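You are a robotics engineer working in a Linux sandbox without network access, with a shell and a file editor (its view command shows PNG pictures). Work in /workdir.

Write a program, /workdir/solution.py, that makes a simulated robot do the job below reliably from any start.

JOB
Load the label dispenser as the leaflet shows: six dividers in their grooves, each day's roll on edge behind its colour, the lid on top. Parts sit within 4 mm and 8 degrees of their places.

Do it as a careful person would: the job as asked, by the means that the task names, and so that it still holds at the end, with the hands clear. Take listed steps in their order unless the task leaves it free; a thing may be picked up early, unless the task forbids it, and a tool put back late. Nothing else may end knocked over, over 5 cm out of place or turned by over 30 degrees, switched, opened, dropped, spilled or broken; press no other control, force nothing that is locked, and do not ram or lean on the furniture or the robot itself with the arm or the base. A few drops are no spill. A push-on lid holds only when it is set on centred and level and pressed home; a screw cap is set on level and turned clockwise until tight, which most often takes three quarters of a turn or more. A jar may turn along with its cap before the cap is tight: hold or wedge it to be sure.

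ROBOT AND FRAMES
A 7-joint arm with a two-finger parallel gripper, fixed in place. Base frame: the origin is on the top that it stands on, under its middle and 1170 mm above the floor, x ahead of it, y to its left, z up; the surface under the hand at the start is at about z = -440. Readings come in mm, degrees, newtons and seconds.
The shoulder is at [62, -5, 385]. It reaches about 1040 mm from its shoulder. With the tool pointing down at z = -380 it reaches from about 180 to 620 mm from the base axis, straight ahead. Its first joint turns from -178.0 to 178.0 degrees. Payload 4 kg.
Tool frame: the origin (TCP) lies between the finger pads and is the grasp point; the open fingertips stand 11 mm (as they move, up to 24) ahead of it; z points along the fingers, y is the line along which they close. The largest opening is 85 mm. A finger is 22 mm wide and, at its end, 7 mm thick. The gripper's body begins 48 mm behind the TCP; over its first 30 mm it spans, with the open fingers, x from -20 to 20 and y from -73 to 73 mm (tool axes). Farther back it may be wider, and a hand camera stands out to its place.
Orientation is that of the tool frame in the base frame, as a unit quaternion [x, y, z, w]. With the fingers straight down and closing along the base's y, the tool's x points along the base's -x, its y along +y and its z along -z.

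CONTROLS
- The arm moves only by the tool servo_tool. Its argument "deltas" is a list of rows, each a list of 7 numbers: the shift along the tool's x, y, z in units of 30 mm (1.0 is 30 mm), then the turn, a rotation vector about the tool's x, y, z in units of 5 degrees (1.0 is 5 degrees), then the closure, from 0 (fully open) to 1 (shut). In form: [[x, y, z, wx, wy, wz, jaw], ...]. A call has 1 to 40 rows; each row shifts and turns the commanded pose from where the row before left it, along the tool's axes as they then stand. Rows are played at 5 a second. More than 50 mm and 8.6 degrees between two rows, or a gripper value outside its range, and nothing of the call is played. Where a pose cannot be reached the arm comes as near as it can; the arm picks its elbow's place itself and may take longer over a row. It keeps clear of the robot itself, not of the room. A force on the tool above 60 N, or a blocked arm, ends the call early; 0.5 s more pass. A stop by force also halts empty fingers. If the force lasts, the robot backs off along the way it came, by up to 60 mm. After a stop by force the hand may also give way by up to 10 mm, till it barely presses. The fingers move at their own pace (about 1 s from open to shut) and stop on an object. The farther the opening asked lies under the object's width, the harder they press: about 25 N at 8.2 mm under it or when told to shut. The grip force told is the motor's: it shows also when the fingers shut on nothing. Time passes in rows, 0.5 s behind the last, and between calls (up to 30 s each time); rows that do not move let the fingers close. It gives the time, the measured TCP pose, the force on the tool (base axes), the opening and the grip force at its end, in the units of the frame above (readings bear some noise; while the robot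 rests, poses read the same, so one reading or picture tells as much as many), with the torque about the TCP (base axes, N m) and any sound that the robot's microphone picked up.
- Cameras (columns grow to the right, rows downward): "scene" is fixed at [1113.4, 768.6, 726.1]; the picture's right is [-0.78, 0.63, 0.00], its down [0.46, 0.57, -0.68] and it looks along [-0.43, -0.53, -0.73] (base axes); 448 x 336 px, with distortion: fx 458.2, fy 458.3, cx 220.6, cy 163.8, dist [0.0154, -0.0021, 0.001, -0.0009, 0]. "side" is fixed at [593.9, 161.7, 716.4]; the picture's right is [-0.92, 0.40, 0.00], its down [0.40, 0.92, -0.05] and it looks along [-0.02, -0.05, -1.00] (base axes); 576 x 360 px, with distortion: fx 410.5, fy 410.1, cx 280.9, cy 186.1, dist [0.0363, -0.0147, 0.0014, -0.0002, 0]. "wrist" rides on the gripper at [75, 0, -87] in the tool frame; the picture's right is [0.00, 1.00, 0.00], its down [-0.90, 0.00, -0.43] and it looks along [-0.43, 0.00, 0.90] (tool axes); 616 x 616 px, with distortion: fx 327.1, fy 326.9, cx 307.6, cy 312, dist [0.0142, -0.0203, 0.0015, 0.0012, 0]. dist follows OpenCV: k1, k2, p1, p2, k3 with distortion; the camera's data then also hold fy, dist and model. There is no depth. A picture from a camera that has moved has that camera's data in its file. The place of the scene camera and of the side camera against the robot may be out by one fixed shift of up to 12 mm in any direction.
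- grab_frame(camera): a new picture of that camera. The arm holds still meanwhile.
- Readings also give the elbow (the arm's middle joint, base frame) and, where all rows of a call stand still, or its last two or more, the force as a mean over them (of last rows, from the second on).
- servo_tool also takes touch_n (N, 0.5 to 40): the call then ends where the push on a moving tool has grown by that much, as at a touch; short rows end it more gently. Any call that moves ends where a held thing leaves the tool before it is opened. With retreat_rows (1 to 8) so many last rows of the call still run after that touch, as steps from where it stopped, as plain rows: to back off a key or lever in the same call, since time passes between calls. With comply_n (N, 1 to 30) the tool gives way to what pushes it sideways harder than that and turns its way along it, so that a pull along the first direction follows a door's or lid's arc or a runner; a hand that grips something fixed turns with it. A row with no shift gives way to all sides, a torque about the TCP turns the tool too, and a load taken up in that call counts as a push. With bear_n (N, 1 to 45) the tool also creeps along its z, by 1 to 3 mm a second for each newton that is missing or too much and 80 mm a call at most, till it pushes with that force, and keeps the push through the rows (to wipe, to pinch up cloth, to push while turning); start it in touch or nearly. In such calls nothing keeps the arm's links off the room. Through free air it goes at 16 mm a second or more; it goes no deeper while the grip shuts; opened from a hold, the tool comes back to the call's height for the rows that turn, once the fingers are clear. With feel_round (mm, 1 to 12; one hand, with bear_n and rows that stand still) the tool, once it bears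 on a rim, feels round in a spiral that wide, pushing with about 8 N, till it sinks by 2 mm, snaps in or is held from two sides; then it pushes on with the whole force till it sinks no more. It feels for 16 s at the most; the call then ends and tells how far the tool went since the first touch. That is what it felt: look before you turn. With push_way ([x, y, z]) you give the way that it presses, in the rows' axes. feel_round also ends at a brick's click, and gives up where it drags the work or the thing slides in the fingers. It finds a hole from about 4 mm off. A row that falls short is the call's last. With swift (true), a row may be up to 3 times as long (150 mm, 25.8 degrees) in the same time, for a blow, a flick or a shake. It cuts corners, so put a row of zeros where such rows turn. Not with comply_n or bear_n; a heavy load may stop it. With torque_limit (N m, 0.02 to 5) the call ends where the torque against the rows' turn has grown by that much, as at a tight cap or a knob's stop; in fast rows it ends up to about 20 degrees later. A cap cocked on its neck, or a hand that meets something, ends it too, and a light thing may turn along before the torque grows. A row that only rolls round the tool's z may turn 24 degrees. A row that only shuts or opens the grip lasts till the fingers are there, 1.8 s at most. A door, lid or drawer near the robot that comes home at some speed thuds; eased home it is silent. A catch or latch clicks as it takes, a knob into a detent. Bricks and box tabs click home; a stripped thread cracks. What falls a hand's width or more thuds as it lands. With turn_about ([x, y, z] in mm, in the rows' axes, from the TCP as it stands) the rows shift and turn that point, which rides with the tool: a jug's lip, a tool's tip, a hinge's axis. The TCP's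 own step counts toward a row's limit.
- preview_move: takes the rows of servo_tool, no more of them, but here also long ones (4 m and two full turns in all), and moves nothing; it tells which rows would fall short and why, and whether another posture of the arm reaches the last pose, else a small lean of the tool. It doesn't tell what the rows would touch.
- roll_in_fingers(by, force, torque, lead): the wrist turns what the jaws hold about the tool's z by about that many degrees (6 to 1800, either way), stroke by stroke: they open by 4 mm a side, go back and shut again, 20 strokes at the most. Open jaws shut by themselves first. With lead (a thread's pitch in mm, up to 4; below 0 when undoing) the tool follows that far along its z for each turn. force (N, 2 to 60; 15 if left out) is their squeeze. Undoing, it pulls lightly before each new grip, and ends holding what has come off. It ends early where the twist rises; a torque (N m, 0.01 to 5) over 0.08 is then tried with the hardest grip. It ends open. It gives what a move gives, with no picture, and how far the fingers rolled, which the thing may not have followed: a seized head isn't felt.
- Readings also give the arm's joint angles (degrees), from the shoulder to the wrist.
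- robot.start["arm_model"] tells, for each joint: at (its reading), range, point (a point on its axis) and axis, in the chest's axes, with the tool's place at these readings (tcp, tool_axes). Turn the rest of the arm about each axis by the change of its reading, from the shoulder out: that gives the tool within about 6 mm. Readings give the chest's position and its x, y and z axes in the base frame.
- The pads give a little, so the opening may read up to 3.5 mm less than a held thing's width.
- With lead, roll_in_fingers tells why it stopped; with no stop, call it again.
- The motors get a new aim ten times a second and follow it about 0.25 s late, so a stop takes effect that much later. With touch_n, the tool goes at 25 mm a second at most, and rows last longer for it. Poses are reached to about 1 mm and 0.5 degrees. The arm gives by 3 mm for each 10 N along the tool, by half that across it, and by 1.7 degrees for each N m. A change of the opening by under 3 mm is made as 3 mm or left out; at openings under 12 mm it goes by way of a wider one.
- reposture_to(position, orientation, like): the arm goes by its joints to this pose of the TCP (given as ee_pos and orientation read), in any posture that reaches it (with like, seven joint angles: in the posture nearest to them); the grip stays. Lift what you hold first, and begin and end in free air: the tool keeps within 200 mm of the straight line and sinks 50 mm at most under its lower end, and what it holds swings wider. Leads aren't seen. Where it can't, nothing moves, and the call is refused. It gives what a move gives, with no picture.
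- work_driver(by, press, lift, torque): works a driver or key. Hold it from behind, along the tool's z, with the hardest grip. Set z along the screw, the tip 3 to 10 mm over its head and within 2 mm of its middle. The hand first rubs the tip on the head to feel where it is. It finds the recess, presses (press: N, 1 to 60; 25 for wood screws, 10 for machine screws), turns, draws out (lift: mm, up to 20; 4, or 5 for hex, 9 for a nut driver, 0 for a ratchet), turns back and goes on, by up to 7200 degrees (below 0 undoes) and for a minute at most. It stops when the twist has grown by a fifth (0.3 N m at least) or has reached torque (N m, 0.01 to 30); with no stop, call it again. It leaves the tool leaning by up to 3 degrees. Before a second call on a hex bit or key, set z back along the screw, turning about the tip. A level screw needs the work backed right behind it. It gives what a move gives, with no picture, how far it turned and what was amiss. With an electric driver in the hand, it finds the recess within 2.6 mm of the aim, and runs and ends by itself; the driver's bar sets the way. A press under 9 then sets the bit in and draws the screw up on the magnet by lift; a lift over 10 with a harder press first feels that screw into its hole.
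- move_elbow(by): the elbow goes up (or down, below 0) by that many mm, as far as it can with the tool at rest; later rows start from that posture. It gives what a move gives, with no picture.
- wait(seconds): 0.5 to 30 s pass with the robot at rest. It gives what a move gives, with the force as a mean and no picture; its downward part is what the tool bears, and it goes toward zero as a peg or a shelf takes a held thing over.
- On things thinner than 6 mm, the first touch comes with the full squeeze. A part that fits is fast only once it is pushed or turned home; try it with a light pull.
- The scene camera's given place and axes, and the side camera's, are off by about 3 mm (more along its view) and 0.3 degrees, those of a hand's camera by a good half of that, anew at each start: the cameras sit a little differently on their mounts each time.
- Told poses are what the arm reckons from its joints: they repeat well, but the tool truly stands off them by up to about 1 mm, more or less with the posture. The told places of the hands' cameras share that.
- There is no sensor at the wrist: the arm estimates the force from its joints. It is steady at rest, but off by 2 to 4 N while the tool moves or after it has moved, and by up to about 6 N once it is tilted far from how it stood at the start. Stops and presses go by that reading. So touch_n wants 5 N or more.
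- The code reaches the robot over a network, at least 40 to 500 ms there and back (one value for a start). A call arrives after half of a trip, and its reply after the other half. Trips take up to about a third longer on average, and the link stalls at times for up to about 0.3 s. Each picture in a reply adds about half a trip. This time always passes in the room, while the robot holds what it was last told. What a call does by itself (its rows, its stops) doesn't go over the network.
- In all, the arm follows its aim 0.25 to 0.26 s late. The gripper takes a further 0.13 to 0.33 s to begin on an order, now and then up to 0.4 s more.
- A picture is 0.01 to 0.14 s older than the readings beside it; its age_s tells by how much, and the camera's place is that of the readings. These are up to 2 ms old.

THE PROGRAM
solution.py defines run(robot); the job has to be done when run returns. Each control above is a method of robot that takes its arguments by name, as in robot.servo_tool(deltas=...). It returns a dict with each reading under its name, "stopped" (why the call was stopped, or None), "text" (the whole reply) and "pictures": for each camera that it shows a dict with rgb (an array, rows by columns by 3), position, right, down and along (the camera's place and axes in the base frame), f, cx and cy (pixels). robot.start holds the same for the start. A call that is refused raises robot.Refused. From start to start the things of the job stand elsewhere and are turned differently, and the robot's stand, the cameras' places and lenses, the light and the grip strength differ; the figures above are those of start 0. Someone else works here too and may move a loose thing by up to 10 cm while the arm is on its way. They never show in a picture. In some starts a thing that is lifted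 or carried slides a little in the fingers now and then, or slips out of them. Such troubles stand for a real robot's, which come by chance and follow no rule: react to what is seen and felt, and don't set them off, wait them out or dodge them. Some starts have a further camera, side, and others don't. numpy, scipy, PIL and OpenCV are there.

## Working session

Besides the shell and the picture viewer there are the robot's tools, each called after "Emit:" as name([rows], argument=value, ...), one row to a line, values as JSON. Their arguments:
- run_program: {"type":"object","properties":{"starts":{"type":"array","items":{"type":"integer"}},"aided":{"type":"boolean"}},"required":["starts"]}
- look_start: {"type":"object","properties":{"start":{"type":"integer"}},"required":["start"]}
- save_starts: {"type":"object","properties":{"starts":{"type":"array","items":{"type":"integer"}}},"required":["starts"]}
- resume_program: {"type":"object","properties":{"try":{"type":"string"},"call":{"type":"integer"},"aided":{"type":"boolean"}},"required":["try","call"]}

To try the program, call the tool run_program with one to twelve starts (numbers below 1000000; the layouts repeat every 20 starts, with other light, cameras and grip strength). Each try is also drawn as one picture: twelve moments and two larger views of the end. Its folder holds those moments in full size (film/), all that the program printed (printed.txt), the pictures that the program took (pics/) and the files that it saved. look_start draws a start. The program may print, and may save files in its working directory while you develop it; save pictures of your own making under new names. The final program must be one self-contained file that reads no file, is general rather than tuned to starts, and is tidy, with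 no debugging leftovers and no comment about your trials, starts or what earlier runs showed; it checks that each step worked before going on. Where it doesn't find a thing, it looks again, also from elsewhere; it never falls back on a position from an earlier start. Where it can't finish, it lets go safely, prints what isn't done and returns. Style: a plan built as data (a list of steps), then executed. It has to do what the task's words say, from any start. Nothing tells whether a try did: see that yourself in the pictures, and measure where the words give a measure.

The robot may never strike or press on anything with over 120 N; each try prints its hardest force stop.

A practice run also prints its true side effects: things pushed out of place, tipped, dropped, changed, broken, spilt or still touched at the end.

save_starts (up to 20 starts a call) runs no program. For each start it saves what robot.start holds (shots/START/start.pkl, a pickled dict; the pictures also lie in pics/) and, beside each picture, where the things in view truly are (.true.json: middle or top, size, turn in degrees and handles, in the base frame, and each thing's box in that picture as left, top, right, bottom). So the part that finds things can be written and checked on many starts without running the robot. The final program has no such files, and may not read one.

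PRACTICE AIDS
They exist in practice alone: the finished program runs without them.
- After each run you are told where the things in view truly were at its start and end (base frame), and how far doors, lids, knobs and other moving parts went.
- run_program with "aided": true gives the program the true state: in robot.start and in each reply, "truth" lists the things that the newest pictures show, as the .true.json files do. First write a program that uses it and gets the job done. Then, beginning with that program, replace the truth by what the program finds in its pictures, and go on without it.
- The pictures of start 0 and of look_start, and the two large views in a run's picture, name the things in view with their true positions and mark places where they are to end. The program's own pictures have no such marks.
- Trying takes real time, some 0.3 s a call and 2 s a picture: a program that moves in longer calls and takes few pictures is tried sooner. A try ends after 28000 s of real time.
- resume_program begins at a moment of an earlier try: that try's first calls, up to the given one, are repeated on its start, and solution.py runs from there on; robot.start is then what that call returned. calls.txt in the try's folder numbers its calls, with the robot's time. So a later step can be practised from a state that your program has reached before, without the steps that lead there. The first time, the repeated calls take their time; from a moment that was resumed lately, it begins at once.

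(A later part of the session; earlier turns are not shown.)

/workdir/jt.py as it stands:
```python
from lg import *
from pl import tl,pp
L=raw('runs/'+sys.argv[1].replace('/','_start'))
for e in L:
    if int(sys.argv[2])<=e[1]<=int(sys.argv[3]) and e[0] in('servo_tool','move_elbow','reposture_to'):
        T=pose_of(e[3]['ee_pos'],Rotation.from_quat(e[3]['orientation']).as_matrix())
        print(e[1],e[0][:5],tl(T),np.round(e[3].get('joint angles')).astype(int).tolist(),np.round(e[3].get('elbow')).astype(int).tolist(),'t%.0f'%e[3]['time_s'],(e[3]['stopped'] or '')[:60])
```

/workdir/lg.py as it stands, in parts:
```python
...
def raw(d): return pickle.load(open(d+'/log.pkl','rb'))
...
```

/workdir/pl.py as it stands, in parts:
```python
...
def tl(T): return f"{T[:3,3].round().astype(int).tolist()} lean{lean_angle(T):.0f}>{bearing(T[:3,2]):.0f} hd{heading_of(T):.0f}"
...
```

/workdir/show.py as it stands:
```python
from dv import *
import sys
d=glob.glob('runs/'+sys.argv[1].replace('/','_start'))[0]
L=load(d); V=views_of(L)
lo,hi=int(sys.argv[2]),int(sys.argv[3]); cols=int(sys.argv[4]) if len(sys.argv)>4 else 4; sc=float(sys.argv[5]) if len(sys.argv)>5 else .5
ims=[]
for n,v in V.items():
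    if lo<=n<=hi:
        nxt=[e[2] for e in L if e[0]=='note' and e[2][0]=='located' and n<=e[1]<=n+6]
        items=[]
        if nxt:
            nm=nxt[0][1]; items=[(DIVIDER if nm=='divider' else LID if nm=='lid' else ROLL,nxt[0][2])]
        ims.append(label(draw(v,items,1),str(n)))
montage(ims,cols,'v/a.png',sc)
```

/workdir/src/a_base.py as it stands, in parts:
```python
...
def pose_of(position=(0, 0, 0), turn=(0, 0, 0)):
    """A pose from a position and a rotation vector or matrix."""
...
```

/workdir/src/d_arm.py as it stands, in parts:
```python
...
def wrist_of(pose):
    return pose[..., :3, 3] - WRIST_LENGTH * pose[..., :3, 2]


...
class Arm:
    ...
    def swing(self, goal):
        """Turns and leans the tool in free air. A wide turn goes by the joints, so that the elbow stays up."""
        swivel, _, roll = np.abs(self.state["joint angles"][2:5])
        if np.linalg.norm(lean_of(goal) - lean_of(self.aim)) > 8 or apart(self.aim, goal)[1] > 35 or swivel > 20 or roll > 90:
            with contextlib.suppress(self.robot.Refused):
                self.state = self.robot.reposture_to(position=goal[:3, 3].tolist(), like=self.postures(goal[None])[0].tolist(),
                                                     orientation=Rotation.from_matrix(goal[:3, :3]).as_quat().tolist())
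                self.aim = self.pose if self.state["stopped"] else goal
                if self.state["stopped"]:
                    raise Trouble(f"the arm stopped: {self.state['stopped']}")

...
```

Emit:
run_program(starts=[1,10,0,13,2], aided=true)

```text
start 1: the program ran to its end; ended at 825 s after 380 calls; force stops 0; side effects: none; picture: runs/026_start1/film.png
truly, at the start (base frame, mm): label dispenser middle [327.0, -36.0, 35.0], turned -141.0 degrees; divider middle [186.0, -219.0, 36.0], turned -168.0 degrees; divider middle [154.0, -226.0, 36.0], turned -168.0 degrees; divider middle [122.0, -233.0, 36.0], turned -168.0 degrees; divider middle [89.0, -240.0, 36.0], turned -168.0 degrees; divider middle [57.0, -247.0, 36.0], turned -168.0 degrees; divider middle [25.0, -254.0, 36.0], turned -168.0 degrees; monday label roll middle [494.0, 50.0, 34.0], turned 137.0 degrees; tuesday label roll middle [570.0, 132.0, 34.0], turned 137.0 degrees; wednesday label roll middle [578.0, 11.0, 34.0], turned 137.0 degrees; thursday label roll middle [486.0, 171.0, 34.0], turned 137.0 degrees; friday label roll middle [532.0, 91.0, 34.0], turned 137.0 degrees; saturday label roll middle [615.0, 52.0, 34.0], turned 137.0 degrees; sunday label roll middle [448.0, 130.0, 34.0], turned 137.0 degrees; dispenser lid middle [396.0, -144.0, 18.0], turned -135.0 degrees; leaflet middle [543.0, -252.0, 133.0], turned -135.0 degrees
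truly, at the end (base frame, mm): label dispenser middle [327.0, -37.0, 35.0], turned -141.0 degrees; divider middle [389.0, 14.0, 35.0], turned -141.0 degrees; divider middle [364.0, -6.0, 35.0], turned -141.0 degrees; divider middle [340.0, -27.0, 35.0], turned -140.0 degrees; divider middle [315.0, -47.0, 35.0], turned -141.0 degrees; divider middle [291.0, -68.0, 35.0], turned -141.0 degrees; divider middle [266.0, -88.0, 35.0], turned -141.0 degrees; monday label roll middle [494.0, 50.0, 34.0], turned 137.0 degrees; tuesday label roll middle [570.0, 132.0, 34.0], turned 137.0 degrees; wednesday label roll middle [578.0, 11.0, 34.0], turned 137.0 degrees; thursday label roll middle [486.0, 171.0, 34.0], turned 137.0 degrees; friday label roll middle [532.0, 91.0, 34.0], turned 137.0 degrees; saturday label roll middle [615.0, 52.0, 34.0], turned 137.0 degrees; sunday label roll middle [448.0, 130.0, 34.0], turned 137.0 degrees; dispenser lid middle [396.0, -144.0, 18.0], turned -135.0 degrees; divider holder middle [105.0, -236.0, 9.0], turned -168.0 degrees
Trying to stand divider 1 in its groove: the arm stopped: test drop
Trying to stand divider 6 in its groove: the arm stopped: test drop
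Trying to stand divider 6 in its groove: the fingers met something above the divider
The dispenser is loaded and its lid is on.

start 10: the program ran to its end; ended at 1155 s after 513 calls; force stops 0; side effects: none; picture: runs/026_start10/film.png
truly, at the start (base frame, mm): label dispenser middle [227.0, -226.0, 35.0], turned -87.0 degrees; divider middle [168.0, -399.0, 36.0], turned -76.0 degrees; divider middle [175.0, -431.0, 36.0], turned -76.0 degrees; divider middle [183.0, -463.0, 36.0], turned -76.0 degrees; divider middle [191.0, -495.0, 36.0], turned -76.0 degrees; divider middle [199.0, -527.0, 36.0], turned -76.0 degrees; divider middle [207.0, -559.0, 36.0], turned -76.0 degrees; monday label roll middle [320.0, -54.0, 34.0], turned 180.0 degrees; tuesday label roll middle [320.0, 58.0, 34.0], turned 180.0 degrees; wednesday label roll middle [408.0, -26.0, 34.0], turned 180.0 degrees; thursday label roll middle [232.0, 30.0, 34.0], turned 180.0 degrees; friday label roll middle [320.0, 2.0, 34.0], turned 180.0 degrees; saturday label roll middle [408.0, 30.0, 34.0], turned 180.0 degrees; sunday label roll middle [232.0, -26.0, 34.0], turned 180.0 degrees; dispenser lid middle [357.0, -314.0, 18.0], turned -81.0 degrees; leaflet middle [559.0, -239.0, 133.0], turned -92.0 degrees
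truly, at the end (base frame, mm): label dispenser middle [228.0, -224.0, 35.0], turned -87.0 degrees; divider middle [223.0, -144.0, 35.0], turned 93.0 degrees; divider middle [225.0, -176.0, 35.0], turned -87.0 degrees; divider middle [227.0, -208.0, 35.0], turned -87.0 degrees; divider middle [230.0, -240.0, 35.0], turned -87.0 degrees; divider middle [231.0, -272.0, 35.0], turned -87.0 degrees; divider middle [233.0, -304.0, 35.0], turned -87.0 degrees; monday label roll middle [320.0, -54.0, 34.0], turned 180.0 degrees; tuesday label roll middle [320.0, 58.0, 34.0], turned 180.0 degrees; wednesday label roll middle [408.0, -26.0, 34.0], turned 180.0 degrees; thursday label roll middle [232.0, 30.0, 34.0], turned 180.0 degrees; friday label roll middle [320.0, 2.0, 34.0], turned 180.0 degrees; saturday label roll middle [408.0, 30.0, 34.0], turned 180.0 degrees; sunday label roll middle [232.0, -26.0, 34.0], turned 180.0 degrees; dispenser lid middle [357.0, -314.0, 18.0], turned -81.0 degrees; divider holder middle [187.0, -478.0, 9.0], turned -76.0 degrees
Trying to stand divider 1 in its groove: the arm stopped: test drop
Trying to stand divider 1 in its groove: the arm stopped: stopped in row 6: the held thing left the tool; the commanded pose is now the measured one
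Trying to stand divider 1 in its groove: the arm stopped: stopped in row 5: the held thing left the tool; the commanded pose is now the measured one
Trying to stand divider 4 in its groove: the arm stopped: test drop
The dispenser is loaded and its lid is on.

start 0: the program ran to its end; ended at 980 s after 327 calls; force stops 0; side effects: none; picture: runs/026_start0/film.png
truly, at the start (base frame, mm): label dispenser middle [612.0, 56.0, -405.0], turned 75.0 degrees; divider middle [450.0, 219.0, -404.0], turned 82.0 degrees; divider middle [455.0, 252.0, -404.0], turned 82.0 degrees; divider middle [459.0, 284.0, -404.0], turned 82.0 degrees; divider middle [464.0, 317.0, -404.0], turned 82.0 degrees; divider middle [468.0, 350.0, -404.0], turned 82.0 degrees; divider middle [473.0, 382.0, -404.0], turned 82.0 degrees; monday label roll middle [540.0, -125.0, -406.0], turned 5.0 degrees; tuesday label roll middle [549.0, -237.0, -406.0], turned 5.0 degrees; wednesday label roll middle [455.0, -161.0, -406.0], turned 5.0 degrees; thursday label roll middle [635.0, -202.0, -406.0], turned 5.0 degrees; friday label roll middle [545.0, -181.0, -406.0], turned 5.0 degrees; saturday label roll middle [459.0, -216.0, -406.0], turned 5.0 degrees; sunday label roll middle [630.0, -146.0, -406.0], turned 5.0 degrees; dispenser lid middle [462.0, 58.0, -422.0], turned 89.0 degrees
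truly, at the end (base frame, mm): label dispenser middle [612.0, 56.0, -405.0], turned 75.0 degrees; divider middle [513.0, 385.0, -412.0], turned -1.0 degrees; divider middle [455.0, 252.0, -404.0], turned 82.0 degrees; divider middle [459.0, 284.0, -404.0], turned 82.0 degrees; divider middle [464.0, 317.0, -404.0], turned 82.0 degrees; divider middle [469.0, 350.0, -404.0], turned 82.0 degrees; divider middle [462.0, 383.0, -404.0], turned 82.0 degrees; monday label roll middle [540.0, -125.0, -406.0], turned 5.0 degrees; tuesday label roll middle [549.0, -237.0, -406.0], turned 5.0 degrees; wednesday label roll middle [455.0, -161.0, -406.0], turned 5.0 degrees; thursday label roll middle [635.0, -202.0, -406.0], turned 5.0 degrees; friday label roll middle [545.0, -181.0, -406.0], turned 5.0 degrees; saturday label roll middle [459.0, -216.0, -406.0], turned 5.0 degrees; sunday label roll middle [630.0, -146.0, -406.0], turned 5.0 degrees; dispenser lid middle [462.0, 58.0, -422.0], turned 89.0 degrees; spring middle [556.0, 520.0, -403.0], turned 90.0 degrees
Trying to stand divider 1 in its groove: the arm stopped: test drop
Trying to stand divider 1 in its groove: the hand cannot get at the divider
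Trying to stand divider 1 in its groove: the hand cannot get at the divider
Trying to stand divider 1 in its groove: the hand cannot get at the divider
Trying to stand divider 1 in its groove: the hand cannot get at the divider
Trying to stand divider 1 in its groove: the hand cannot get at the divider
  ~~~~~~~~~~~~^^^^^^^^^^^^^^^^^^^^^^^^^^^^^^^^^^^^^^^^^^^^^^^^^^^^^^^
  File "solution.py", line 1146, in look_at
    self.travel(pose)
    ~~~~~~~~~~~^^^^^^
  File "solution.py", line 1128, in travel
    arm.move(arm.upright(over[:3, 3], twist))
    ~~~~~~~~^^^^^^^^^^^^^^^^^^^^^^^^^^^^^^^^^
  File "solution.py", line 1028, in move
    stopped = self.play(poses + poses[-1:])
  File "solution.py", line 1017, in play
    self.state = self.robot.servo_tool(deltas=rows_through(part, self.opening), **options)
                 ~~~~~~~~~~~~~~~~~~~~~^^^^^^^^^^^^^^^^^^^^^^^^^^^^^^^^^^^^^^^^^^^^^^^^^^^^
  File "solution.py", line 2100, in call
    raise RuntimeError("call cap")
RuntimeError: call cap

start 13: the program ran to its end; ended at 528 s after 245 calls; force stops 0; side effects: none; picture: runs/026_start13/film.png
truly, at the start (base frame, mm): label dispenser middle [619.0, 55.0, -405.0], turned 91.0 degrees; divider middle [539.0, 219.0, -404.0], turned 88.0 degrees; divider middle [541.0, 252.0, -404.0], turned 88.0 degrees; divider middle [542.0, 285.0, -404.0], turned 88.0 degrees; divider middle [543.0, 318.0, -404.0], turned 88.0 degrees; divider middle [545.0, 351.0, -404.0], turned 88.0 degrees; divider middle [546.0, 384.0, -404.0], turned 88.0 degrees; monday label roll middle [587.0, -101.0, -406.0], turned 0.0 degrees; tuesday label roll middle [587.0, -213.0, -406.0], turned 0.0 degrees; wednesday label roll middle [499.0, -128.0, -406.0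], turned 0.0 degrees; thursday label roll middle [675.0, -186.0, -406.0], turned 0.0 degrees; friday label roll middle [587.0, -157.0, -406.0], turned 0.0 degrees; saturday label roll middle [499.0, -184.0, -406.0], turned 0.0 degrees; sunday label roll middle [675.0, -130.0, -406.0], turned 0.0 degrees; dispenser lid middle [466.0, 69.0, -422.0], turned 88.0 degrees
truly, at the end (base frame, mm): label dispenser middle [619.0, 56.0, -405.0], turned 91.0 degrees; divider middle [620.0, -24.0, -405.0], turned 91.0 degrees; divider middle [620.0, 7.0, -405.0], turned 91.0 degrees; divider middle [619.0, 40.0, -405.0], turned 91.0 degrees; divider middle [619.0, 71.0, -405.0], turned 91.0 degrees; divider middle [618.0, 104.0, -405.0], turned 91.0 degrees; divider middle [618.0, 136.0, -405.0], turned 91.0 degrees; monday label roll middle [587.0, -101.0, -406.0], turned 0.0 degrees; tuesday label roll middle [587.0, -213.0, -406.0], turned 0.0 degrees; wednesday label roll middle [499.0, -128.0, -406.0], turned 0.0 degrees; thursday label roll middle [675.0, -186.0, -406.0], turned 0.0 degrees; friday label roll middle [587.0, -157.0, -406.0], turned 0.0 degrees; saturday label roll middle [499.0, -184.0, -406.0], turned 0.0 degrees; sunday label roll middle [675.0, -130.0, -406.0], turned 0.0 degrees; dispenser lid middle [466.0, 69.0, -422.0], turned 88.0 degrees; divider holder middle [543.0, 306.0, -431.0], turned 87.0 degrees
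Trying to stand divider 4 in its groove: the arm stopped: test drop
Trying to stand divider 6 in its groove: the arm stopped: test drop
The dispenser is loaded and its lid is on.

start 2: the program ran to its end; ended at 714 s after 329 calls; force stops 0; side effects: none; picture: runs/026_start2/film.png
truly, at the start (base frame, mm): label dispenser middle [623.0, 63.0, -405.0], turned 92.0 degrees; divider middle [588.0, 259.0, -404.0], turned 126.0 degrees; divider middle [569.0, 286.0, -404.0], turned 126.0 degrees; divider middle [550.0, 313.0, -404.0], turned 126.0 degrees; divider middle [530.0, 340.0, -404.0], turned 126.0 degrees; divider middle [511.0, 366.0, -404.0], turned 126.0 degrees; divider middle [492.0, 393.0, -404.0], turned 126.0 degrees; monday label roll middle [524.0, -107.0, -406.0], turned 2.0 degrees; tuesday label roll middle [527.0, -219.0, -406.0], turned 2.0 degrees; wednesday label roll middle [437.0, -137.0, -406.0], turned 2.0 degrees; thursday label roll middle [614.0, -188.0, -406.0], turned 2.0 degrees; friday label roll middle [526.0, -163.0, -406.0], turned 2.0 degrees; saturday label roll middle [438.0, -193.0, -406.0], turned 2.0 degrees; sunday label roll middle [613.0, -132.0, -406.0], turned 2.0 degrees; dispenser lid middle [478.0, 78.0, -422.0], turned 94.0 degrees
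truly, at the end (base frame, mm): label dispenser middle [623.0, 63.0, -405.0], turned 92.0 degrees; divider middle [626.0, -17.0, -405.0], turned 92.0 degrees; divider middle [624.0, 15.0, -405.0], turned 92.0 degrees; divider middle [623.0, 47.0, -405.0], turned 92.0 degrees; divider middle [623.0, 79.0, -405.0], turned 92.0 degrees; divider middle [621.0, 111.0, -405.0], turned 92.0 degrees; divider middle [620.0, 143.0, -405.0], turned 92.0 degrees; monday label roll middle [524.0, -107.0, -406.0], turned 2.0 degrees; tuesday label roll middle [527.0, -219.0, -406.0], turned 2.0 degrees; wednesday label roll middle [437.0, -137.0, -406.0], turned 2.0 degrees; thursday label roll middle [614.0, -188.0, -406.0], turned 2.0 degrees; friday label roll middle [526.0, -163.0, -406.0], turned 2.0 degrees; saturday label roll middle [438.0, -193.0, -406.0], turned 2.0 degrees; sunday label roll middle [613.0, -132.0, -406.0], turned 2.0 degrees; dispenser lid middle [478.0, 78.0, -422.0], turned 95.0 degrees; divider holder middle [538.0, 330.0, -431.0], turned 125.0 degrees
Trying to stand divider 4 in its groove: the arm stopped: test drop
Trying to stand divider 6 in its groove: the arm stopped: test drop
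The dispenser is loaded and its lid is on.
```

```bash
cd /workdir; for s in 1 10 0 13 2; do echo == $s; python rc.py 026/$s | cut -c1-200 | head -60; done; python show.py 026/0 38 150 5 0.45
```

```text
== 1
40   DROP divider 11 12
76 located divider [396, 6, 44] n[-0.77, -0.64, 0.01] up0.94 credit 1.22 err [0, 0, -1]
82   down 0.22
83   gripped 2.70
99 OK
230   DROP divider 1 14
271 located divider [148, -177, 11] n[0.07, -0.22, -0.97] up-0.06 credit 1.51 err [1, -1, -2]
276   transfer c83 n0 w75 [136, -180, 28] lean50>-136 hd-153 -> [124, -350, 30] n[-0.87, -0.5, 0.0] up1.00 [138, -342, 17] lean45>-150 hd30
276   down 42.24
279 TROUBLE the fingers met something above the divider
322 located divider [148, -177, 11] n[0.03, -0.24, -0.97] up-0.10 credit 1.52 err [1, -1, -2]
328   transfer c145 n0 w60 [147, -173, 26] lean18>140 hd-59 -> [286, -332, 36] n[0.97, -0.26, 0.0] up-0.00 [271, -328, 36] lean60>-15 hd-15
328   down 0.46
329   gripped 59.80
336   loose 0.65 [-0.8, 1.8, 0.1, -0.2, -0.8, -2.0]
338   set down [-0.2, 0.1, 0.4, -0.1, 0.2, -0.2]
357 located divider [286, -333, 36] n[-0.97, 0.25, -0.0] up0.00 credit 1.11 err [0, -1, -1]
363   down 0.50
364   gripped 2.70
380 OK
== 10
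43   DROP divider 4 6
76 located divider [157, -401, 35] n[0.23, -0.97, 0.0] up1.00 credit 1.25 err [1, 0, -1]
82   down 0.71
83   gripped 2.80
87 >> in row 6: the held thing left the tool; the commanded pose is now t  11 [198, -262, 156] lean2>139 hd-13 [-64, 28, -2, 131, 5, 23, 44]
124 located divider [169, -364, 11] n[0.03, -0.24, -0.97] up0.20 credit 1.55 err [1, 0, -1]
130   transfer c83 n0 w75 [170, -359, 22] lean20>38 hd-117 -> [367, -574, 28] n[0.26, -0.97, 0.0] up1.00 [364, -563, 25] lean60>-75 hd-75
130   down 0.25
131   gripped 74.80
138   loose 0.86 [1.1, 0.0, -1.6, -0.4, 0.6, 1.0]
140   set down [1.6, -0.1, 0.0, -0.1, 0.3, -0.0]
157 located divider [378, -604, 5] n[-0.0, -0.11, -0.99] up0.11 credit 1.32 err [2, 0, -1]
162   transfer c172 n0 w75 [375, -590, 20] lean36>-79 hd-76 -> [313, -538, -1] n[0.0, 0.0, -1.0] up0.00 [301, -541, 16] lean30>15 hd15
162   down 0.23
163   gripped 74.80
170   loose 0.89 [-0.1, -0.2, 0.7, 0.9, -0.9, -0.1]
172   set down [1.5, 0.5, -2.7, -0.1, -0.2, 0.0]
189 located divider [314, -538, -1] n[0.0, -0.0, -1.0] up0.00 credit 1.51 err [2, 1, -3]
195   transfer c73 n0 w75 [312, -539, 15] lean30>-165 hd15 -> [367, -574, 28] n[0.26, -0.97, 0.0] up1.00 [363, -558, 25] lean60>-75 hd-75
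195   down 0.49
198   gripped 74.80
205   loose 0.89 [2.0, -0.0, -4.6, -0.3, -0.4, 0.1]
207   set down [1.3, -0.1, -0.3, -0.0, 0.4, 0.0]
224 located divider [369, -573, 28] n[0.26, -0.97, 0.0] up1.00 credit 1.29 err [2, 0, -2]
230   down 0.86
231   gripped 2.80
235 >> in row 5: the held thing left the tool; the commanded pose is now t  16 [338, -469, 156] lean1>144 hd-13 [-59, 47, 0, 83, 1, 50, 46]
267 located divider [401, -523, -1] n[-0.0, -0.0, 1.0] up0.00 credit 1.49 err [1, 0, -3]
273   transfer c109 n0 w75 [392, -538, 15] lean30>-120 hd60 -> [181, -446, 94] n[0.72, 0.69, 0.0] up1.00 [193, -435, 77] lean60>-136 hd-136
273   down 0.41
276   gripped 74.80
283   loose 0.70 [0.6, -2.0, -2.9, 0.7, 0.8, -0.2]
285   set down [4.2, -1.0, -2.3, -0.0, 0.2, 0.2]
302 located divider [180, -445, 95] n[-0.73, -0.69, 0.0] up1.00 credit 1.32 err [1, 0, -1]
307   down 1.03
308   gripped 2.80
324 OK
407   DROP divider 1 4
445 located divider [228, -240, 42] n[0.05, -1.0, 0.0] up0.96 credit 1.26 err [1, 1, -1]
450   down 0.61
451   gripped 2.80
466 OK
== 0
39   DROP divider 2 11
73 located divider [476, 125, -424] n[0.02, 0.01, 1.0] up0.01 credit 1.51 err [0, 1, 0]
79   transfer c294 n0 w75 [477, 132, -409] lean14>86 hd83 -> [470, 367, -373] n[0.0, 0.0, 1.0] up0.00 [470, 374, -358] lean15>82 hd82
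79   down 0.69
80   gripped 74.90
87   loose 0.57 [-3.3, 0.8, 1.3, 1.2, 1.4, 1.7]
89   set down [0.2, 1.4, 1.8, -0.1, -0.0, 0.1]
104 located divider [472, 368, -372] n[0.02, -0.0, 1.0] up-0.00 credit 1.30 err [0, 1, 0]
110   transfer c189 n0 w75 [472, 365, -361] lean45>82 hd-100 -> [465, 334, -344] n[-0.93, -0.38, 0.0] up1.00 [454, 330, -342] lean45>22 hd22
110   down 0.28
111   gripped 74.90
118   loose 0.75 [-3.2, -0.1, -1.1, 0.2, -0.8, 0.6]
120   set down [5.5, -3.9, 4.1, 0.1, 0.7, 0.4]
135 located divider [517, 384, -411] n[0.98, -0.02, 0.21] up-0.98 credit 1.30 err [-1, 0, -1]
140   drag c249 [514, 410, -375] lean9>42 hd45 [26, -148, 0] short 28.55
151 located divider [517, 384, -411] n[0.98, -0.03, 0.22] up-0.98 credit 1.28 err [0, 0, -1]
157   drag c249 [514, 410, -375] lean9>42 hd90 [26, -148, 0] short 21.62
171 located divider [515, 385, -411] n[0.96, -0.02, 0.29] up-0.96 credit 1.27 err [-1, 1, 0]
177   drag c317 [511, 410, -376] lean9>42 hd-90 [40, -69, 0] short 21.27
191 located divider [512, 385, -413] n[0.9, -0.02, 0.43] up-0.90 credit 1.16 err [-2, 0, -1]
191 TROUBLE the hand cannot get at the divider
219 located divider [513, 386, -413] n[0.92, -0.01, 0.39] up-0.92 credit 1.28 err [-1, 1, -1]
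219 TROUBLE the hand cannot get at the divider
247 located divider [513, 385, -413] n[0.92, -0.01, 0.39] up-0.92 credit 1.31 err [-1, 0, -1]
247 TROUBLE the hand cannot get at the divider
275 located divider [513, 385, -412] n[0.92, -0.01, 0.39] up-0.92 credit 1.24 err [-1, 0, 0]
279   drag c1692 [508, 357, -371] lean1>39 hd45 [14, -12, 0] short 20.50
290 located divider [512, 386, -413] n[0.91, -0.01, 0.42] up-0.91 credit 1.29 err [-1, 1, -1]
290 TROUBLE the hand cannot get at the divider
318 located divider [512, 386, -411] n[0.9, -0.01, 0.43] up-0.90 credit 1.22 err [-1, 1, 1]
318 TROUBLE the hand cannot get at the divider
== 13
107   DROP divider 2 3
150 located divider [618, 72, -405] n[-0.01, 1.0, 0.0] up1.00 credit 1.15 err [-1, 1, 0]
159   down 0.77
160   gripped 2.80
176 OK
189   DROP divider 5 6
222 located divider [559, 386, -405] n[0.05, 1.0, 0.09] up1.00 credit 1.15 err [-1, 0, -1]
228   down 1.16
229   gripped 2.80
245 OK
== 2
122   DROP divider 3 6
152 located divider [543, 353, -405] n[-0.58, 0.81, -0.02] up1.00 credit 1.33 err [-1, 0, -1]
157   down 0.78
158   gripped 2.70
176 OK
212   DROP divider 6 11
243 located divider [549, 218, -429] n[-0.08, 0.31, -0.95] up0.31 credit 1.55 err [-1, 1, 0]
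248   transfer c199 n0 w75 [548, 222, -417] lean4>89 hd-80 -> [622, 64, -375] n[-0.0, -0.0, -1.0] up0.00 [618, 57, -364] lean15>62 hd62
248   down 0.73
249   gripped 74.80
256   loose 0.65 [0.2, -0.2, -1.2, 0.8, 0.1, 0.6]
258   set down [0.9, 0.2, 0.5, 0.0, 0.3, 0.1]
275 located divider [621, 65, -374] n[-0.0, 0.0, -1.0] up0.00 credit 1.34 err [-1, 1, -1]
281   transfer c84 n0 w75 [613, 50, -358] lean45>64 hd-117 -> [622, 64, -346] n[0.84, 0.54, 0.0] up1.00 [608, 55, -329] lean45>33 hd33
281   down 0.34
282   gripped 74.80
289   loose 0.76 [-0.1, -0.1, -0.9, -1.2, 0.1, -0.2]
291   set down [0.8, 0.6, 0.7, -0.0, 0.0, -0.2]
308 located divider [621, 63, -346] n[0.84, 0.54, -0.0] up1.00 credit 1.31 err [-1, 1, -1]
313   down 0.65
314   gripped 2.70
329 OK
```

View /workdir/v/a.png

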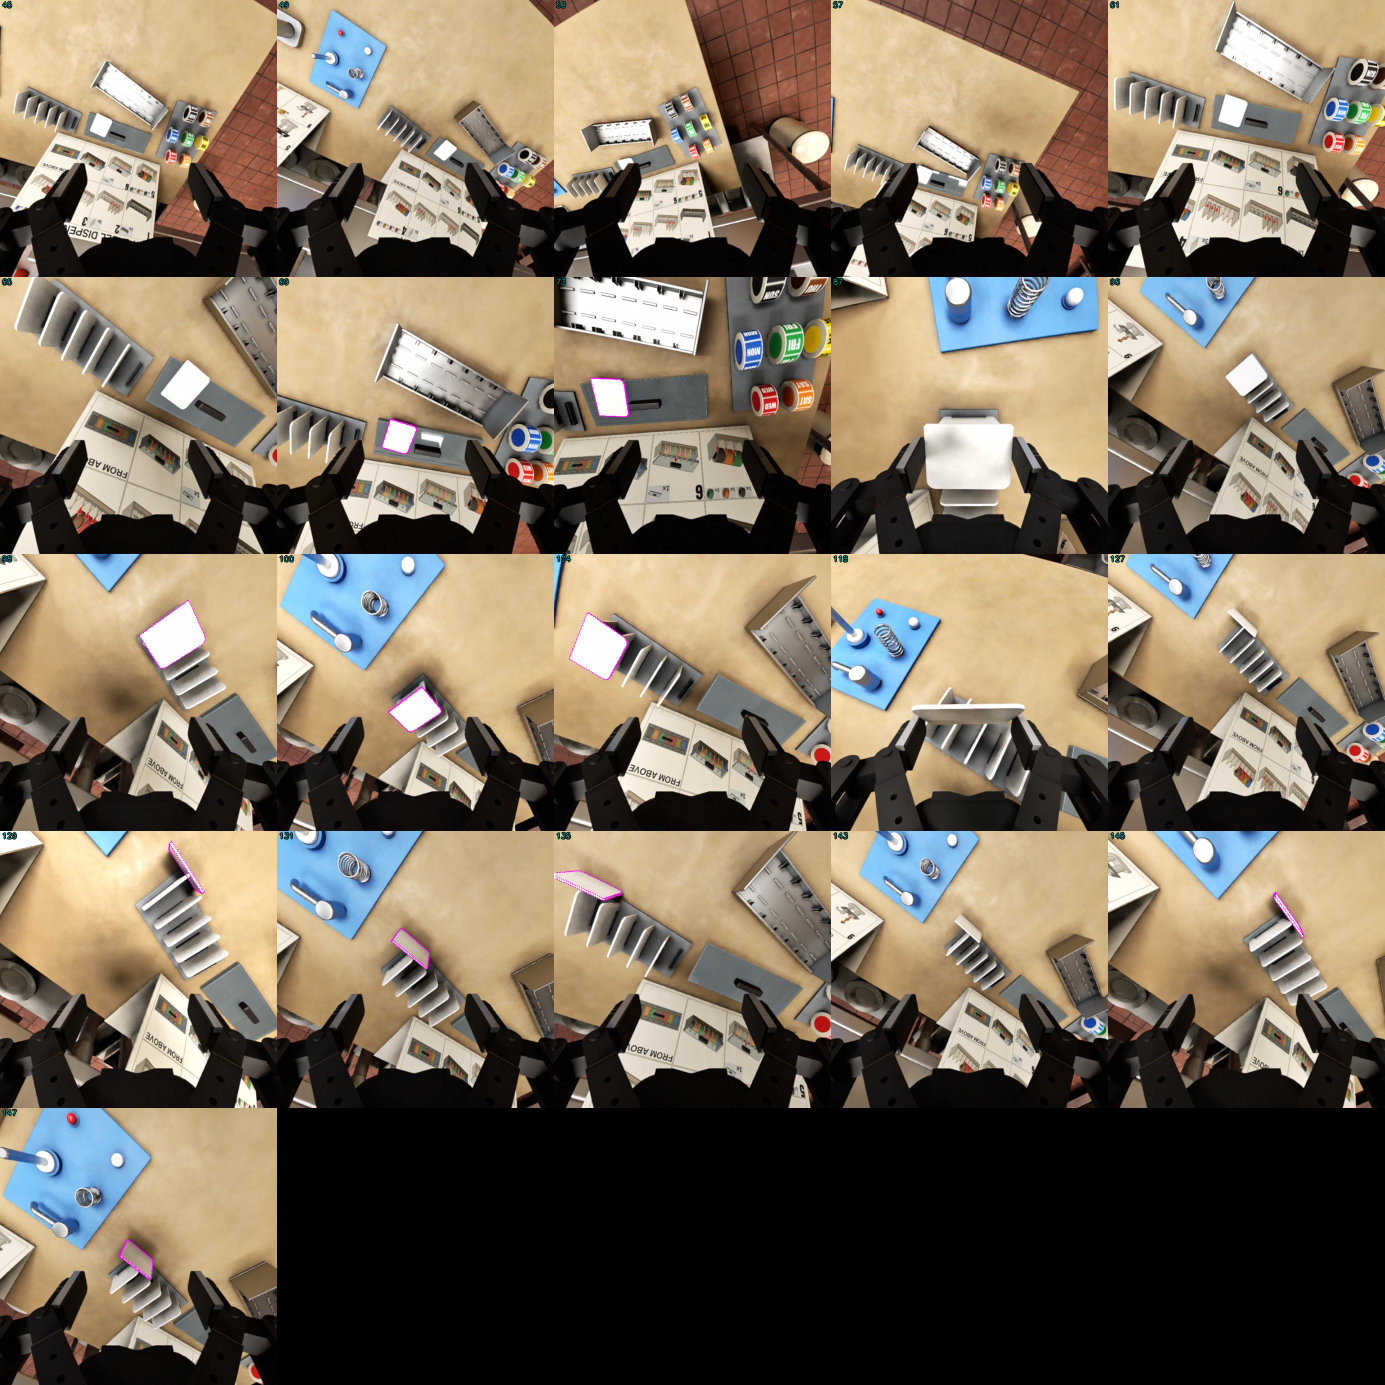

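```bash
cd /workdir; cat > sd.py <<'EOF'
from lg import *
from pl import tl,pp
for d in sorted(glob.glob('runs/02[46]_*')):
    L=raw(d); C={e[1]:e for e in L if e[0]!='note'}
    for i,e in enumerate(L):
        if e[0]=='note' and e[2][0]=='transfer': st=e[2]
        if e[0]=='note' and e[2][0]=='set down' and abs(st[6][2,0])<.5:
            n=e[1]; nxt=[x for x in L[i:] if x[0]=='note' and x[2][0]=='located'][0]
            print(d[5:],n,'w',st[4],tl(st[7]),'FELL' if np.linalg.norm(nxt[2][2][:3,3]-st[6][:3,3])>10 else 'ok', np.round(C[n][3]['joint angles']).astype(int).tolist())
            p0=np.array(C[n-1][3]['ee_pos'])
            print('     ',*[f"{(np.array(C[k][3]['ee_pos'])-p0).round(1).tolist()} F{C[k][3]['wrist_force']} {'T' if C[k][3]['stopped'] else ''}|" for k in (n-1,n,n+1)])
EOF
python sd.py
```

```text
024_start3 137 w 75.0 [490, 288, -328] lean45>55 hd55 ok [20, 116, 0, 74, 31, -54, 6]
      [0.0, 0.0, 0.0] F[-2.9, 2.8, 0.7] | [1.0, 0.7, -13.5] F[-2.1, 2.5, 2.6] T| [0.7, 0.5, -13.7] F[-2.3, 2.3, 2.2] |
024_start3 320 w 75.0 [614, -18, -329] lean45>49 hd-131 ok [-46, 126, -48, 50, 0, 18, -61]
      [0.0, 0.0, 0.0] F[-2.2, 1.8, 0.2] | [1.1, -0.5, -13.7] F[-3.3, 2.7, 0.4] T| [0.0, -0.1, -14.0] F[-3.0, 2.8, -0.2] |
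024_start4 168 w 75.0 [514, 351, -343] lean45>30 hd30 ok [43, 118, 0, 65, -13, -49, -1]
      [0.0, 0.0, 0.0] F[-0.4, 1.7, 0.9] | [0.4, 0.9, -14.9] F[-1.3, 1.0, 3.8] T| [-0.3, -0.3, -14.9] F[-1.0, 1.0, 3.1] |
024_start4 342 w 3 [444, 301, -371] lean30>120 hd120 ok [22, 118, 5, 40, -58, 42, 147]
      [0.0, 0.0, 0.0] F[-1.5, -0.7, 0.2] | [0.9, 0.2, -12.2] F[-1.0, -3.2, -0.1] T| [0.5, 0.1, -12.5] F[-1.3, -2.5, 0.4] |
024_start6 117 w 75.0 [515, 340, -343] lean45>14 hd14 ok [50, 117, 1, 62, -36, -44, -2]
      [0.0, 0.0, 0.0] F[1.9, 1.3, 1.6] | [0.5, 1.0, -13.0] F[1.2, 1.2, 1.9] T| [-0.1, 0.3, -13.2] F[1.2, 1.8, 1.0] |
024_start6 206 w 3 [394, -178, -360] lean45>-120 hd-120 ok [18, 126, 37, 42, -11, 49, -140]
      [0.0, 0.0, 0.0] F[0.1, -0.8, -2.5] | [0.3, -0.7, -14.7] F[0.7, -0.3, -1.0] T| [0.1, -0.8, -14.8] F[0.6, -0.7, -2.2] |
024_start6 239 w 3 [522, 268, -328] lean45>104 hd104 ok [6, 122, 0, 28, -58, 56, 143]
      [0.0, 0.0, 0.0] F[-2.3, 1.1, 1.3] | [-0.6, 0.3, -10.7] F[-0.9, -0.5, 3.4] T| [-0.5, 0.3, -10.6] F[-1.1, -0.6, 2.6] |
026_start0 120 w 75.0 [454, 330, -342] lean45>22 hd22 FELL [53, 119, 0, 71, -27, -55, -7]
      [0.0, 0.0, 0.0] F[-0.9, 2.2, 1.8] | [5.4, 6.4, -13.0] F[-2.5, 1.7, -0.2] | [4.9, 6.7, -12.7] F[-2.4, 1.8, -0.2] |
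026_start1 338 w 60.0 [271, -328, 36] lean60>-15 hd-15 ok [-143, 101, -50, 130, -10, -16, 131]
      [0.0, 0.0, 0.0] F[1.5, 0.8, 2.0] | [0.3, 0.4, -14.5] F[1.1, 2.6, 2.4] T| [0.3, 0.4, -14.6] F[1.2, 2.6, 1.5] |
026_start10 140 w 75.0 [364, -563, 25] lean60>-75 hd-75 FELL [-52, 75, -1, 109, -23, -65, -2]
      [0.0, 0.0, 0.0] F[1.2, -0.3, 0.9] | [0.6, -1.0, -12.2] F[1.2, -0.7, 0.0] T| [0.6, -1.0, -12.3] F[1.1, -0.7, -0.2] |
026_start10 207 w 75.0 [363, -558, 25] lean60>-75 hd-75 ok [-53, 74, -1, 111, -22, -65, -1]
      [0.0, 0.0, 0.0] F[0.6, -0.1, -0.2] | [0.4, -0.7, -12.5] F[0.7, -1.8, 1.0] T| [0.4, -0.7, -12.6] F[1.0, -1.2, -0.3] |
026_start10 285 w 75.0 [193, -435, 77] lean60>-136 hd-136 ok [-34, 66, 5, 110, 77, 55, -175]
      [0.0, 0.0, 0.0] F[0.3, -0.3, 2.1] | [0.2, -0.6, -9.6] F[0.0, -0.5, 2.2] T| [-0.4, 0.3, -9.8] F[0.1, -1.1, 1.4] |
026_start2 291 w 75.0 [608, 55, -329] lean45>33 hd33 ok [-11, 115, 0, 66, 44, -46, 0]
      [0.0, 0.0, 0.0] F[-0.6, 3.7, -0.4] | [1.4, -0.5, -13.5] F[0.5, 2.0, 1.2] T| [0.5, -1.1, -13.5] F[1.3, 2.4, 0.2] |
```

```bash
cd /workdir; python jt.py 026/0 112 123; python - <<'EOF'
from lg import *
for e in raw('runs/026_start0'):
    if e[0]=='servo_tool' and e[1] in (119,120): print(e[1],np.round(e[2]['deltas'],3).tolist(),e[3]['text'][:900])
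print([e[3]['arm_model'] for e in raw('runs/026_start0')[:1]])
EOF
```

```text
112 servo [472, 366, -339] lean45>82 hd-99 [20, 117, -2, 56, -112, 41, -10] [413, 124, 192] t293 
113 servo [472, 366, -238] lean45>82 hd-99 [19, 102, -3, 78, -118, 43, 0] [450, 130, 295] t295 
114 repos [472, 365, -238] lean0>0 hd24 [42, 94, 0, 62, 0, 24, -17] [378, 275, 357] t302 
115 servo [455, 330, -238] lean0>11 hd22 [40, 92, 0, 71, -1, 17, -17] [386, 265, 372] t304 
116 repos [454, 330, -238] lean45>22 hd22 [52, 104, 0, 93, -24, -60, -11] [313, 320, 281] t309 
117 servo [455, 329, -302] lean45>22 hd22 [52, 113, 1, 81, -25, -57, -9] [301, 305, 223] t310 
119 servo [451, 328, -327] lean46>22 hd22 [53, 117, 0, 76, -26, -57, -9] [291, 297, 196] t313 
120 servo [456, 334, -340] lean46>22 hd21 [53, 119, 0, 71, -27, -55, -7] [285, 292, 182] t316 
121 servo [456, 335, -340] lean47>22 hd21 [53, 119, 0, 71, -27, -55, -8] [285, 292, 182] t318 
122 servo [415, 314, -307] lean46>22 hd21 [55, 116, -2, 84, -27, -64, -11] [281, 309, 204] t320 
123 servo [415, 315, -130] lean46>22 hd21 [55, 93, -3, 115, -26, -71, -14] [308, 339, 364] t323 
119 [[-0.079, -0.0, 0.061, -0.008, 0.02, 0.014, 1.0], [-0.158, -0.001, 0.122, -0.017, 0.04, 0.028, 1.0], [-0.197, -0.001, 0.151, -0.021, 0.05, 0.035, 1.0], [-0.159, -0.0, 0.12, -0.016, 0.04, 0.028, 1.0], [-0.079, 0.0, 0.06, -0.008, 0.02, 0.014, 1.0], [0.0, 0.0, 0.0, -0.0, -0.0, -0.0, 1.0]] time_s: 312.9
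ee_pos: [451.0, 328.1, -327.1]
orientation: [0.905, 0.172, 0.381, -0.076]
wrist_force: [-0.9, 2.2, 1.8]
moment: [-0.17, 0.0, -0.27]
gripper_width: 74.9
finger_force: 21.2
joint angles: [52.9, 116.7, 0.4, 76.0, -25.8, -56.8, -8.7]
elbow: [290.9, 297.0, 195.9]
joints allow a turn about the tool's z of: [210.0, -230.0]
chest position: [0.1, -0.1, 384.7]
chest axes: [[1.0, 0.0, 0.0], [0.0, 1.0, 0.0], [0.0, 0.0, 1.0]]
120 [[-0.043, 0.0, 0.042, -0.001, 0.001, -0.0, 1.0], [-0.043, 0.0, 0.042, -0.001, 0.001, -0.0, 1.0], [-0.043, 0.0, 0.042, -0.001, 0.001, -0.0, 1.0], [-0.043, 0.0, 0.042, -0.001, 0.001, -0.0, 1.0], [-0.043, 0.0, 0.042, -0.001, 0.001, -0.0, 1.0], [-0.043, 0.0, 0.042, -0.001, 0.001, -0.0, 1.0], [-0.043, 0.0, 0.042, -0.001, 0.001, -0.0, 1.0], [-0.043, 0.0, 0.042, -0.001, 0.001, -0.0, 1.0], [-0.043, 0.0, 0.042, -0.001, 0.001, -0.0, 1.0], [-0.043, 0.0, 0.042, -0.001, 0.001, -0.0, 1.0]] time_s: 315.8
ee_pos: [456.4, 334.5, -340.1]
orientation: [0.903, 0.168, 0.387, -0.077]
wrist_force: [-2.5, 1.7, -0.2]
moment: [-0.05, -0.38, -0.48]
gripper_width: 74.9
finger_force: 21.2
joint angles: [53.2, 118.8, 0.2, 71.3, -27.3, -55.2, -7.3]
elbow: [285.1, 291.8, 182.0]
joints allow a turn about the tool's z of: [200.0, -220.0]
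the wrist leant on something, up to 24 N
chest position: [-0.0, -0.2, 384.7]
chest axes: [[1.0, 0.0, 0.0002], [0.0, 1.0, 0.0002], [-0.0002, -0.0002, 1.0]]
[{'at': [20.82, 41.43, -13.18, 110.5, 17.67, 29.91, 133.88], 'range': [[-175.0, 175.0], [-126.0, 126.0], [-175.0, 175.0], [2.0, 145.0], [-175.0, 175.0], [-117.0, 117.0], [-175.0, 175.0]], 'point': [[60.0, 0.0, -128.3], [61.9, -5.0, 0.0], [194.3, 38.5, 157.8], [321.2, 93.4, 316.5], [390.2, 173.9, 136.9], [426.8, 212.2, 45.2], [427.0, 212.4, -122.2]], 'axis': [[0.0, 0.0, 1.0], [-0.3555, 0.9347, 0.0], [-0.6184, -0.2352, -0.7498], [-0.5059, 0.8493, 0.1508], [-0.3467, -0.3603, 0.866], [-0.7218, 0.6921, -0.001], [-0.0018, -0.0004, 1.0]], 'slides': [False, False, False, False, False, False, False], 'tcp': [427.2, 212.5, -264.3], 'tool_axes': [[-1.0, -0.0015, -0.0018], [-0.0015, 1.0, 0.0004], [0.0018, 0.0004, -1.0]]}]
```

```bash
cd /workdir; cat > ln.py <<'EOF'
from lg import *
from pl import tl,pp
import re,collections
known=('time_s','ee_pos','orientation','wrist_force','moment','gripper_width','finger_force','joint','elbow','chest')
kinds=collections.Counter()
for d in sorted(glob.glob('runs/'+sys.argv[1]+'*')):
    try: L=raw(d)
    except Exception: continue
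    for e in L:
        if e[0] in('servo_tool','reposture_to'):
            for l in e[3]['text'].split('\n'):
                if not l.startswith(known):
                    kinds[re.sub(r'[-\d.]+','#',l)[:90]]+=1
                    if 'lean' in l or 'struck' in l or 'touched' in l or 'brush' in l:
                        T=pose_of(e[3]['ee_pos'],Rotation.from_quat(e[3]['orientation']).as_matrix())
                        print(d[5:],e[1],e[0][:5],l,tl(T),'wrist',wrist_of(T).round(),'elbow',np.round(e[3]['elbow']))
for k,v in kinds.most_common(): print(v,k)
EOF
python ln.py 0 | cut -c1-230
```

```text
010_start25 97 servo the forearm leant on something, up to 31 N [516, 350, -336] lean24>-12 hd-16 wrist [392. 376. -54.] elbow [215. 347. 204.]
010_start25 99 servo the forearm leant on something, up to 23 N [524, 375, -335] lean24>-11 hd-17 wrist [399. 400. -53.] elbow [211. 343. 193.]
010_start25 103 servo the forearm leant on something, up to 38 N [584, 104, -282] lean24>4 hd4 wrist [459.  96.   1.] elbow [455. 127. 313.]
012_start0 175 servo the forearm leant on something, up to 7 N [375, 243, -344] lean7>-75 hd4 wrist [365. 280. -37.] elbow [284. 334. 262.]
013_start3 87 servo the forearm leant on something, up to 57 N [328, 369, -336] lean1>140 hd-39 wrist [332. 366. -27.] elbow [246. 362. 276.]
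013_start3 88 servo the forearm leant on something, up to 35 N [516, 243, -366] lean0>1 hd-66 wrist [514. 243. -57.] elbow [346. 254. 209.]
013_start3 116 servo the forearm leant on something, up to 63 N [320, 371, -336] lean1>161 hd-39 wrist [323. 370. -27.] elbow [246. 362. 278.]
013_start3 145 servo the forearm leant on something, up to 52 N [309, 380, -337] lean0>162 hd-36 wrist [311. 379. -27.] elbow [244. 363. 279.]
013_start3 146 servo the forearm leant on something, up to 9 N [307, 380, -282] lean1>171 hd-36 wrist [310. 380.  27.] elbow [257. 369. 337.]
013_start3 147 servo the forearm leant on something, up to 48 N [314, 367, -107] lean1>-154 hd-38 wrist [318. 369. 203.] elbow [244. 358. 508.]
013_start3 148 servo the forearm leant on something, up to 41 N [317, 360, -82] lean1>-154 hd-39 wrist [322. 363. 227.] elbow [239. 352. 531.]
013_start3 149 servo the forearm leant on something, up to 61 N [329, 353, -49] lean1>-120 hd-40 wrist [331. 357. 261.] elbow [230. 344. 558.]
013_start3 151 servo the forearm leant on something, up to 32 N [503, 264, -289] lean1>-151 hd26 wrist [507. 266.  20.] elbow [407. 228. 316.]
013_start3 250 servo the forearm leant on something, up to 59 N [300, 438, 1] lean0>-59 hd62 wrist [299. 440. 310.] elbow [223. 327. 594.]
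013_start3 251 servo the forearm leant on something, up to 8 N [606, 29, -7] lean0>145 hd20 wrist [607.  29. 303.] elbow [438.  31. 568.]
013_start3 261 servo the forearm leant on something, up to 65 N [292, 439, 1] lean0>-149 hd62 wrist [292. 439. 310.] elbow [234. 320. 595.]
013_start3 272 servo the forearm leant on something, up to 61 N [276, 446, 2] lean0>-31 hd64 wrist [275. 446. 312.] elbow [226. 323. 597.]
013_start3 273 servo the forearm leant on something, up to 9 N [606, 29, -8] lean0>127 hd20 wrist [607.  28. 302.] elbow [439.   9. 567.]
013_start3 283 servo the forearm leant on something, up to 70 N [270, 446, 2] lean0>-12 hd65 wrist [268. 446. 311.] elbow [236. 318. 597.]
013_start3 294 servo the forearm leant on something, up to 37 N [258, 452, 2] lean0>-30 hd66 wrist [257. 453. 312.] elbow [229. 322. 596.]
013_start3 296 servo the forearm leant on something, up to 41 N [421, 499, -133] lean0>117 hd54 wrist [421. 498. 177.] elbow [324. 326. 421.]
021_start5 50 servo the forearm leant on something, up to 56 N [533, 286, -313] lean29>-18 hd-18 wrist [392. 330. -41.] elbow [236. 350. 231.]
021_start5 51 servo the forearm leant on something, up to 48 N [582, 49, -360] lean20>-55 hd-28 wrist [519. 136. -70.] elbow [395. 188. 214.]
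021_start5 82 servo the forearm leant on something, up to 66 N [534, 284, -313] lean28>-18 hd-18 wrist [393. 328. -41.] elbow [236. 350. 230.]
021_start5 83 servo the forearm leant on something, up to 33 N [583, 48, -360] lean20>-53 hd-30 wrist [519. 131. -69.] elbow [396. 188. 215.]
021_start5 114 servo the forearm leant on something, up to 71 N [536, 280, -312] lean29>-19 hd-19 wrist [395. 328. -41.] elbow [233. 350. 228.]
021_start5 115 servo the forearm leant on something, up to 62 N [536, 280, -312] lean29>-19 hd-19 wrist [395. 328. -41.] elbow [234. 350. 228.]
021_start5 116 servo the forearm leant on something, up to 45 N [578, 49, -361] lean21>-55 hd-29 wrist [515. 141. -73.] elbow [385. 200. 208.]
021_start5 147 servo the forearm leant on something, up to 73 N [537, 282, -312] lean29>-18 hd-19 wrist [395. 327. -42.] elbow [234. 350. 228.]
021_start5 148 servo the forearm leant on something, up to 39 N [581, 50, -361] lean21>-54 hd-29 wrist [514. 141. -73.] elbow [383. 202. 206.]
021_start5 179 servo the forearm leant on something, up to 67 N [537, 281, -312] lean29>-18 hd-18 wrist [394. 327. -41.] elbow [233. 350. 227.]
021_start5 180 servo the forearm leant on something, up to 39 N [579, 51, -364] lean20>-53 hd-30 wrist [515. 135. -74.] elbow [389. 194. 209.]
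021_start5 211 servo the forearm leant on something, up to 59 N [541, 308, -312] lean28>-18 hd-18 wrist [403. 352. -39.] elbow [229. 350. 223.]
021_start5 212 servo the forearm leant on something, up to 28 N [588, 50, -359] lean17>-52 hd-30 wrist [532. 120. -63.] elbow [410. 169. 223.]
021_start5 243 servo the forearm leant on something, up to 96 N [535, 282, -314] lean29>-18 hd-18 wrist [393. 328. -43.] elbow [231. 350. 226.]
021_start5 244 servo the forearm leant on something, up to 31 N [584, 53, -362] lean19>-53 hd-29 wrist [522. 135. -70.] elbow [394. 190. 213.]
021_start5 275 servo the forearm leant on something, up to 74 N [534, 282, -313] lean28>-18 hd-18 wrist [394. 327. -40.] elbow [234. 350. 230.]
021_start5 276 servo the forearm leant on something, up to 57 N [535, 282, -312] lean29>-18 hd-18 wrist [394. 327. -40.] elbow [234. 350. 229.]
021_start5 277 servo the forearm leant on something, up to 29 N [532, 286, -357] lean29>-18 hd-19 wrist [390. 331. -86.] elbow [215. 330. 176.]
021_start5 279 servo the forearm leant on something, up to 48 N [522, 283, -339] lean29>-18 hd-19 wrist [380. 329. -67.] elbow [216. 345. 200.]
021_start5 280 servo the forearm leant on something, up to 63 N [522, 274, -332] lean29>-19 hd-18 wrist [382. 322. -61.] elbow [222. 346. 209.]
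021_start5 282 servo the forearm leant on something, up to 45 N [520, 261, -328] lean29>-20 hd-18 wrist [379. 313. -57.] elbow [226. 348. 215.]
021_start5 283 servo the forearm leant on something, up to 55 N [523, 252, -312] lean29>-22 hd-19 wrist [382. 308. -42.] elbow [233. 352. 231.]
021_start5 284 servo the forearm leant on something, up to 21 N [521, 252, -283] lean29>-21 hd-19 wrist [380. 307. -13.] elbow [242. 360. 265.]
021_start6 1242 servo the upper arm leant on something, up to 82 N [561, 208, -297] lean45>-2 hd160 wrist [342. 217. -79.] elbow [179. 337. 163.]
021_start6 1243 servo the upper arm leant on something, up to 40 N [588, 21, -312] lean43>-1 hd0 wrist [377.  25. -86.] elbow [447. -10. 219.]
026_start0 120 servo the wrist leant on something, up to 24 N [456, 334, -340] lean46>22 hd21 wrist [ 248.  251. -127.] elbow [285. 292. 182.]
026_start0 121 servo the wrist leant on something, up to 22 N [456, 335, -340] lean47>22 hd21 wrist [ 248.  251. -127.] elbow [285. 292. 182.]
026_start0 122 servo the wrist leant on something, up to 19 N [415, 314, -307] lean46>22 hd21 wrist [208. 232. -92.] elbow [281. 309. 204.]
2729 hardest press of base, trunk or arm so far: # N
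2591 stops so far: #
1759 mean force: [#, #, #]
786 stopped in row #: the force on the tool changed by as much as was asked; the commanded pos
230 stops so far: #, the hardest at # N
55 out of reach, approached as far as the arm can: row # (row #: joint # at its end (# is at 
44 the forearm leant on something, up to # N
18 stopped in row #: the arm was blocked (forearm on something outside); the commanded pose i
15 stopped in row #: the held thing left the tool; the commanded pose is now the measured one
14 heard: thud
8 stopped in row #: the force on the tool passed its limit at # N (the readings are from aft
5 stopped in row #: the arm was blocked; the commanded pose is now the measured one
3 the wrist leant on something, up to # N
2 the upper arm leant on something, up to # N
1 stopped in row #: the arm was blocked (upper arm on something outside); the commanded pose
```

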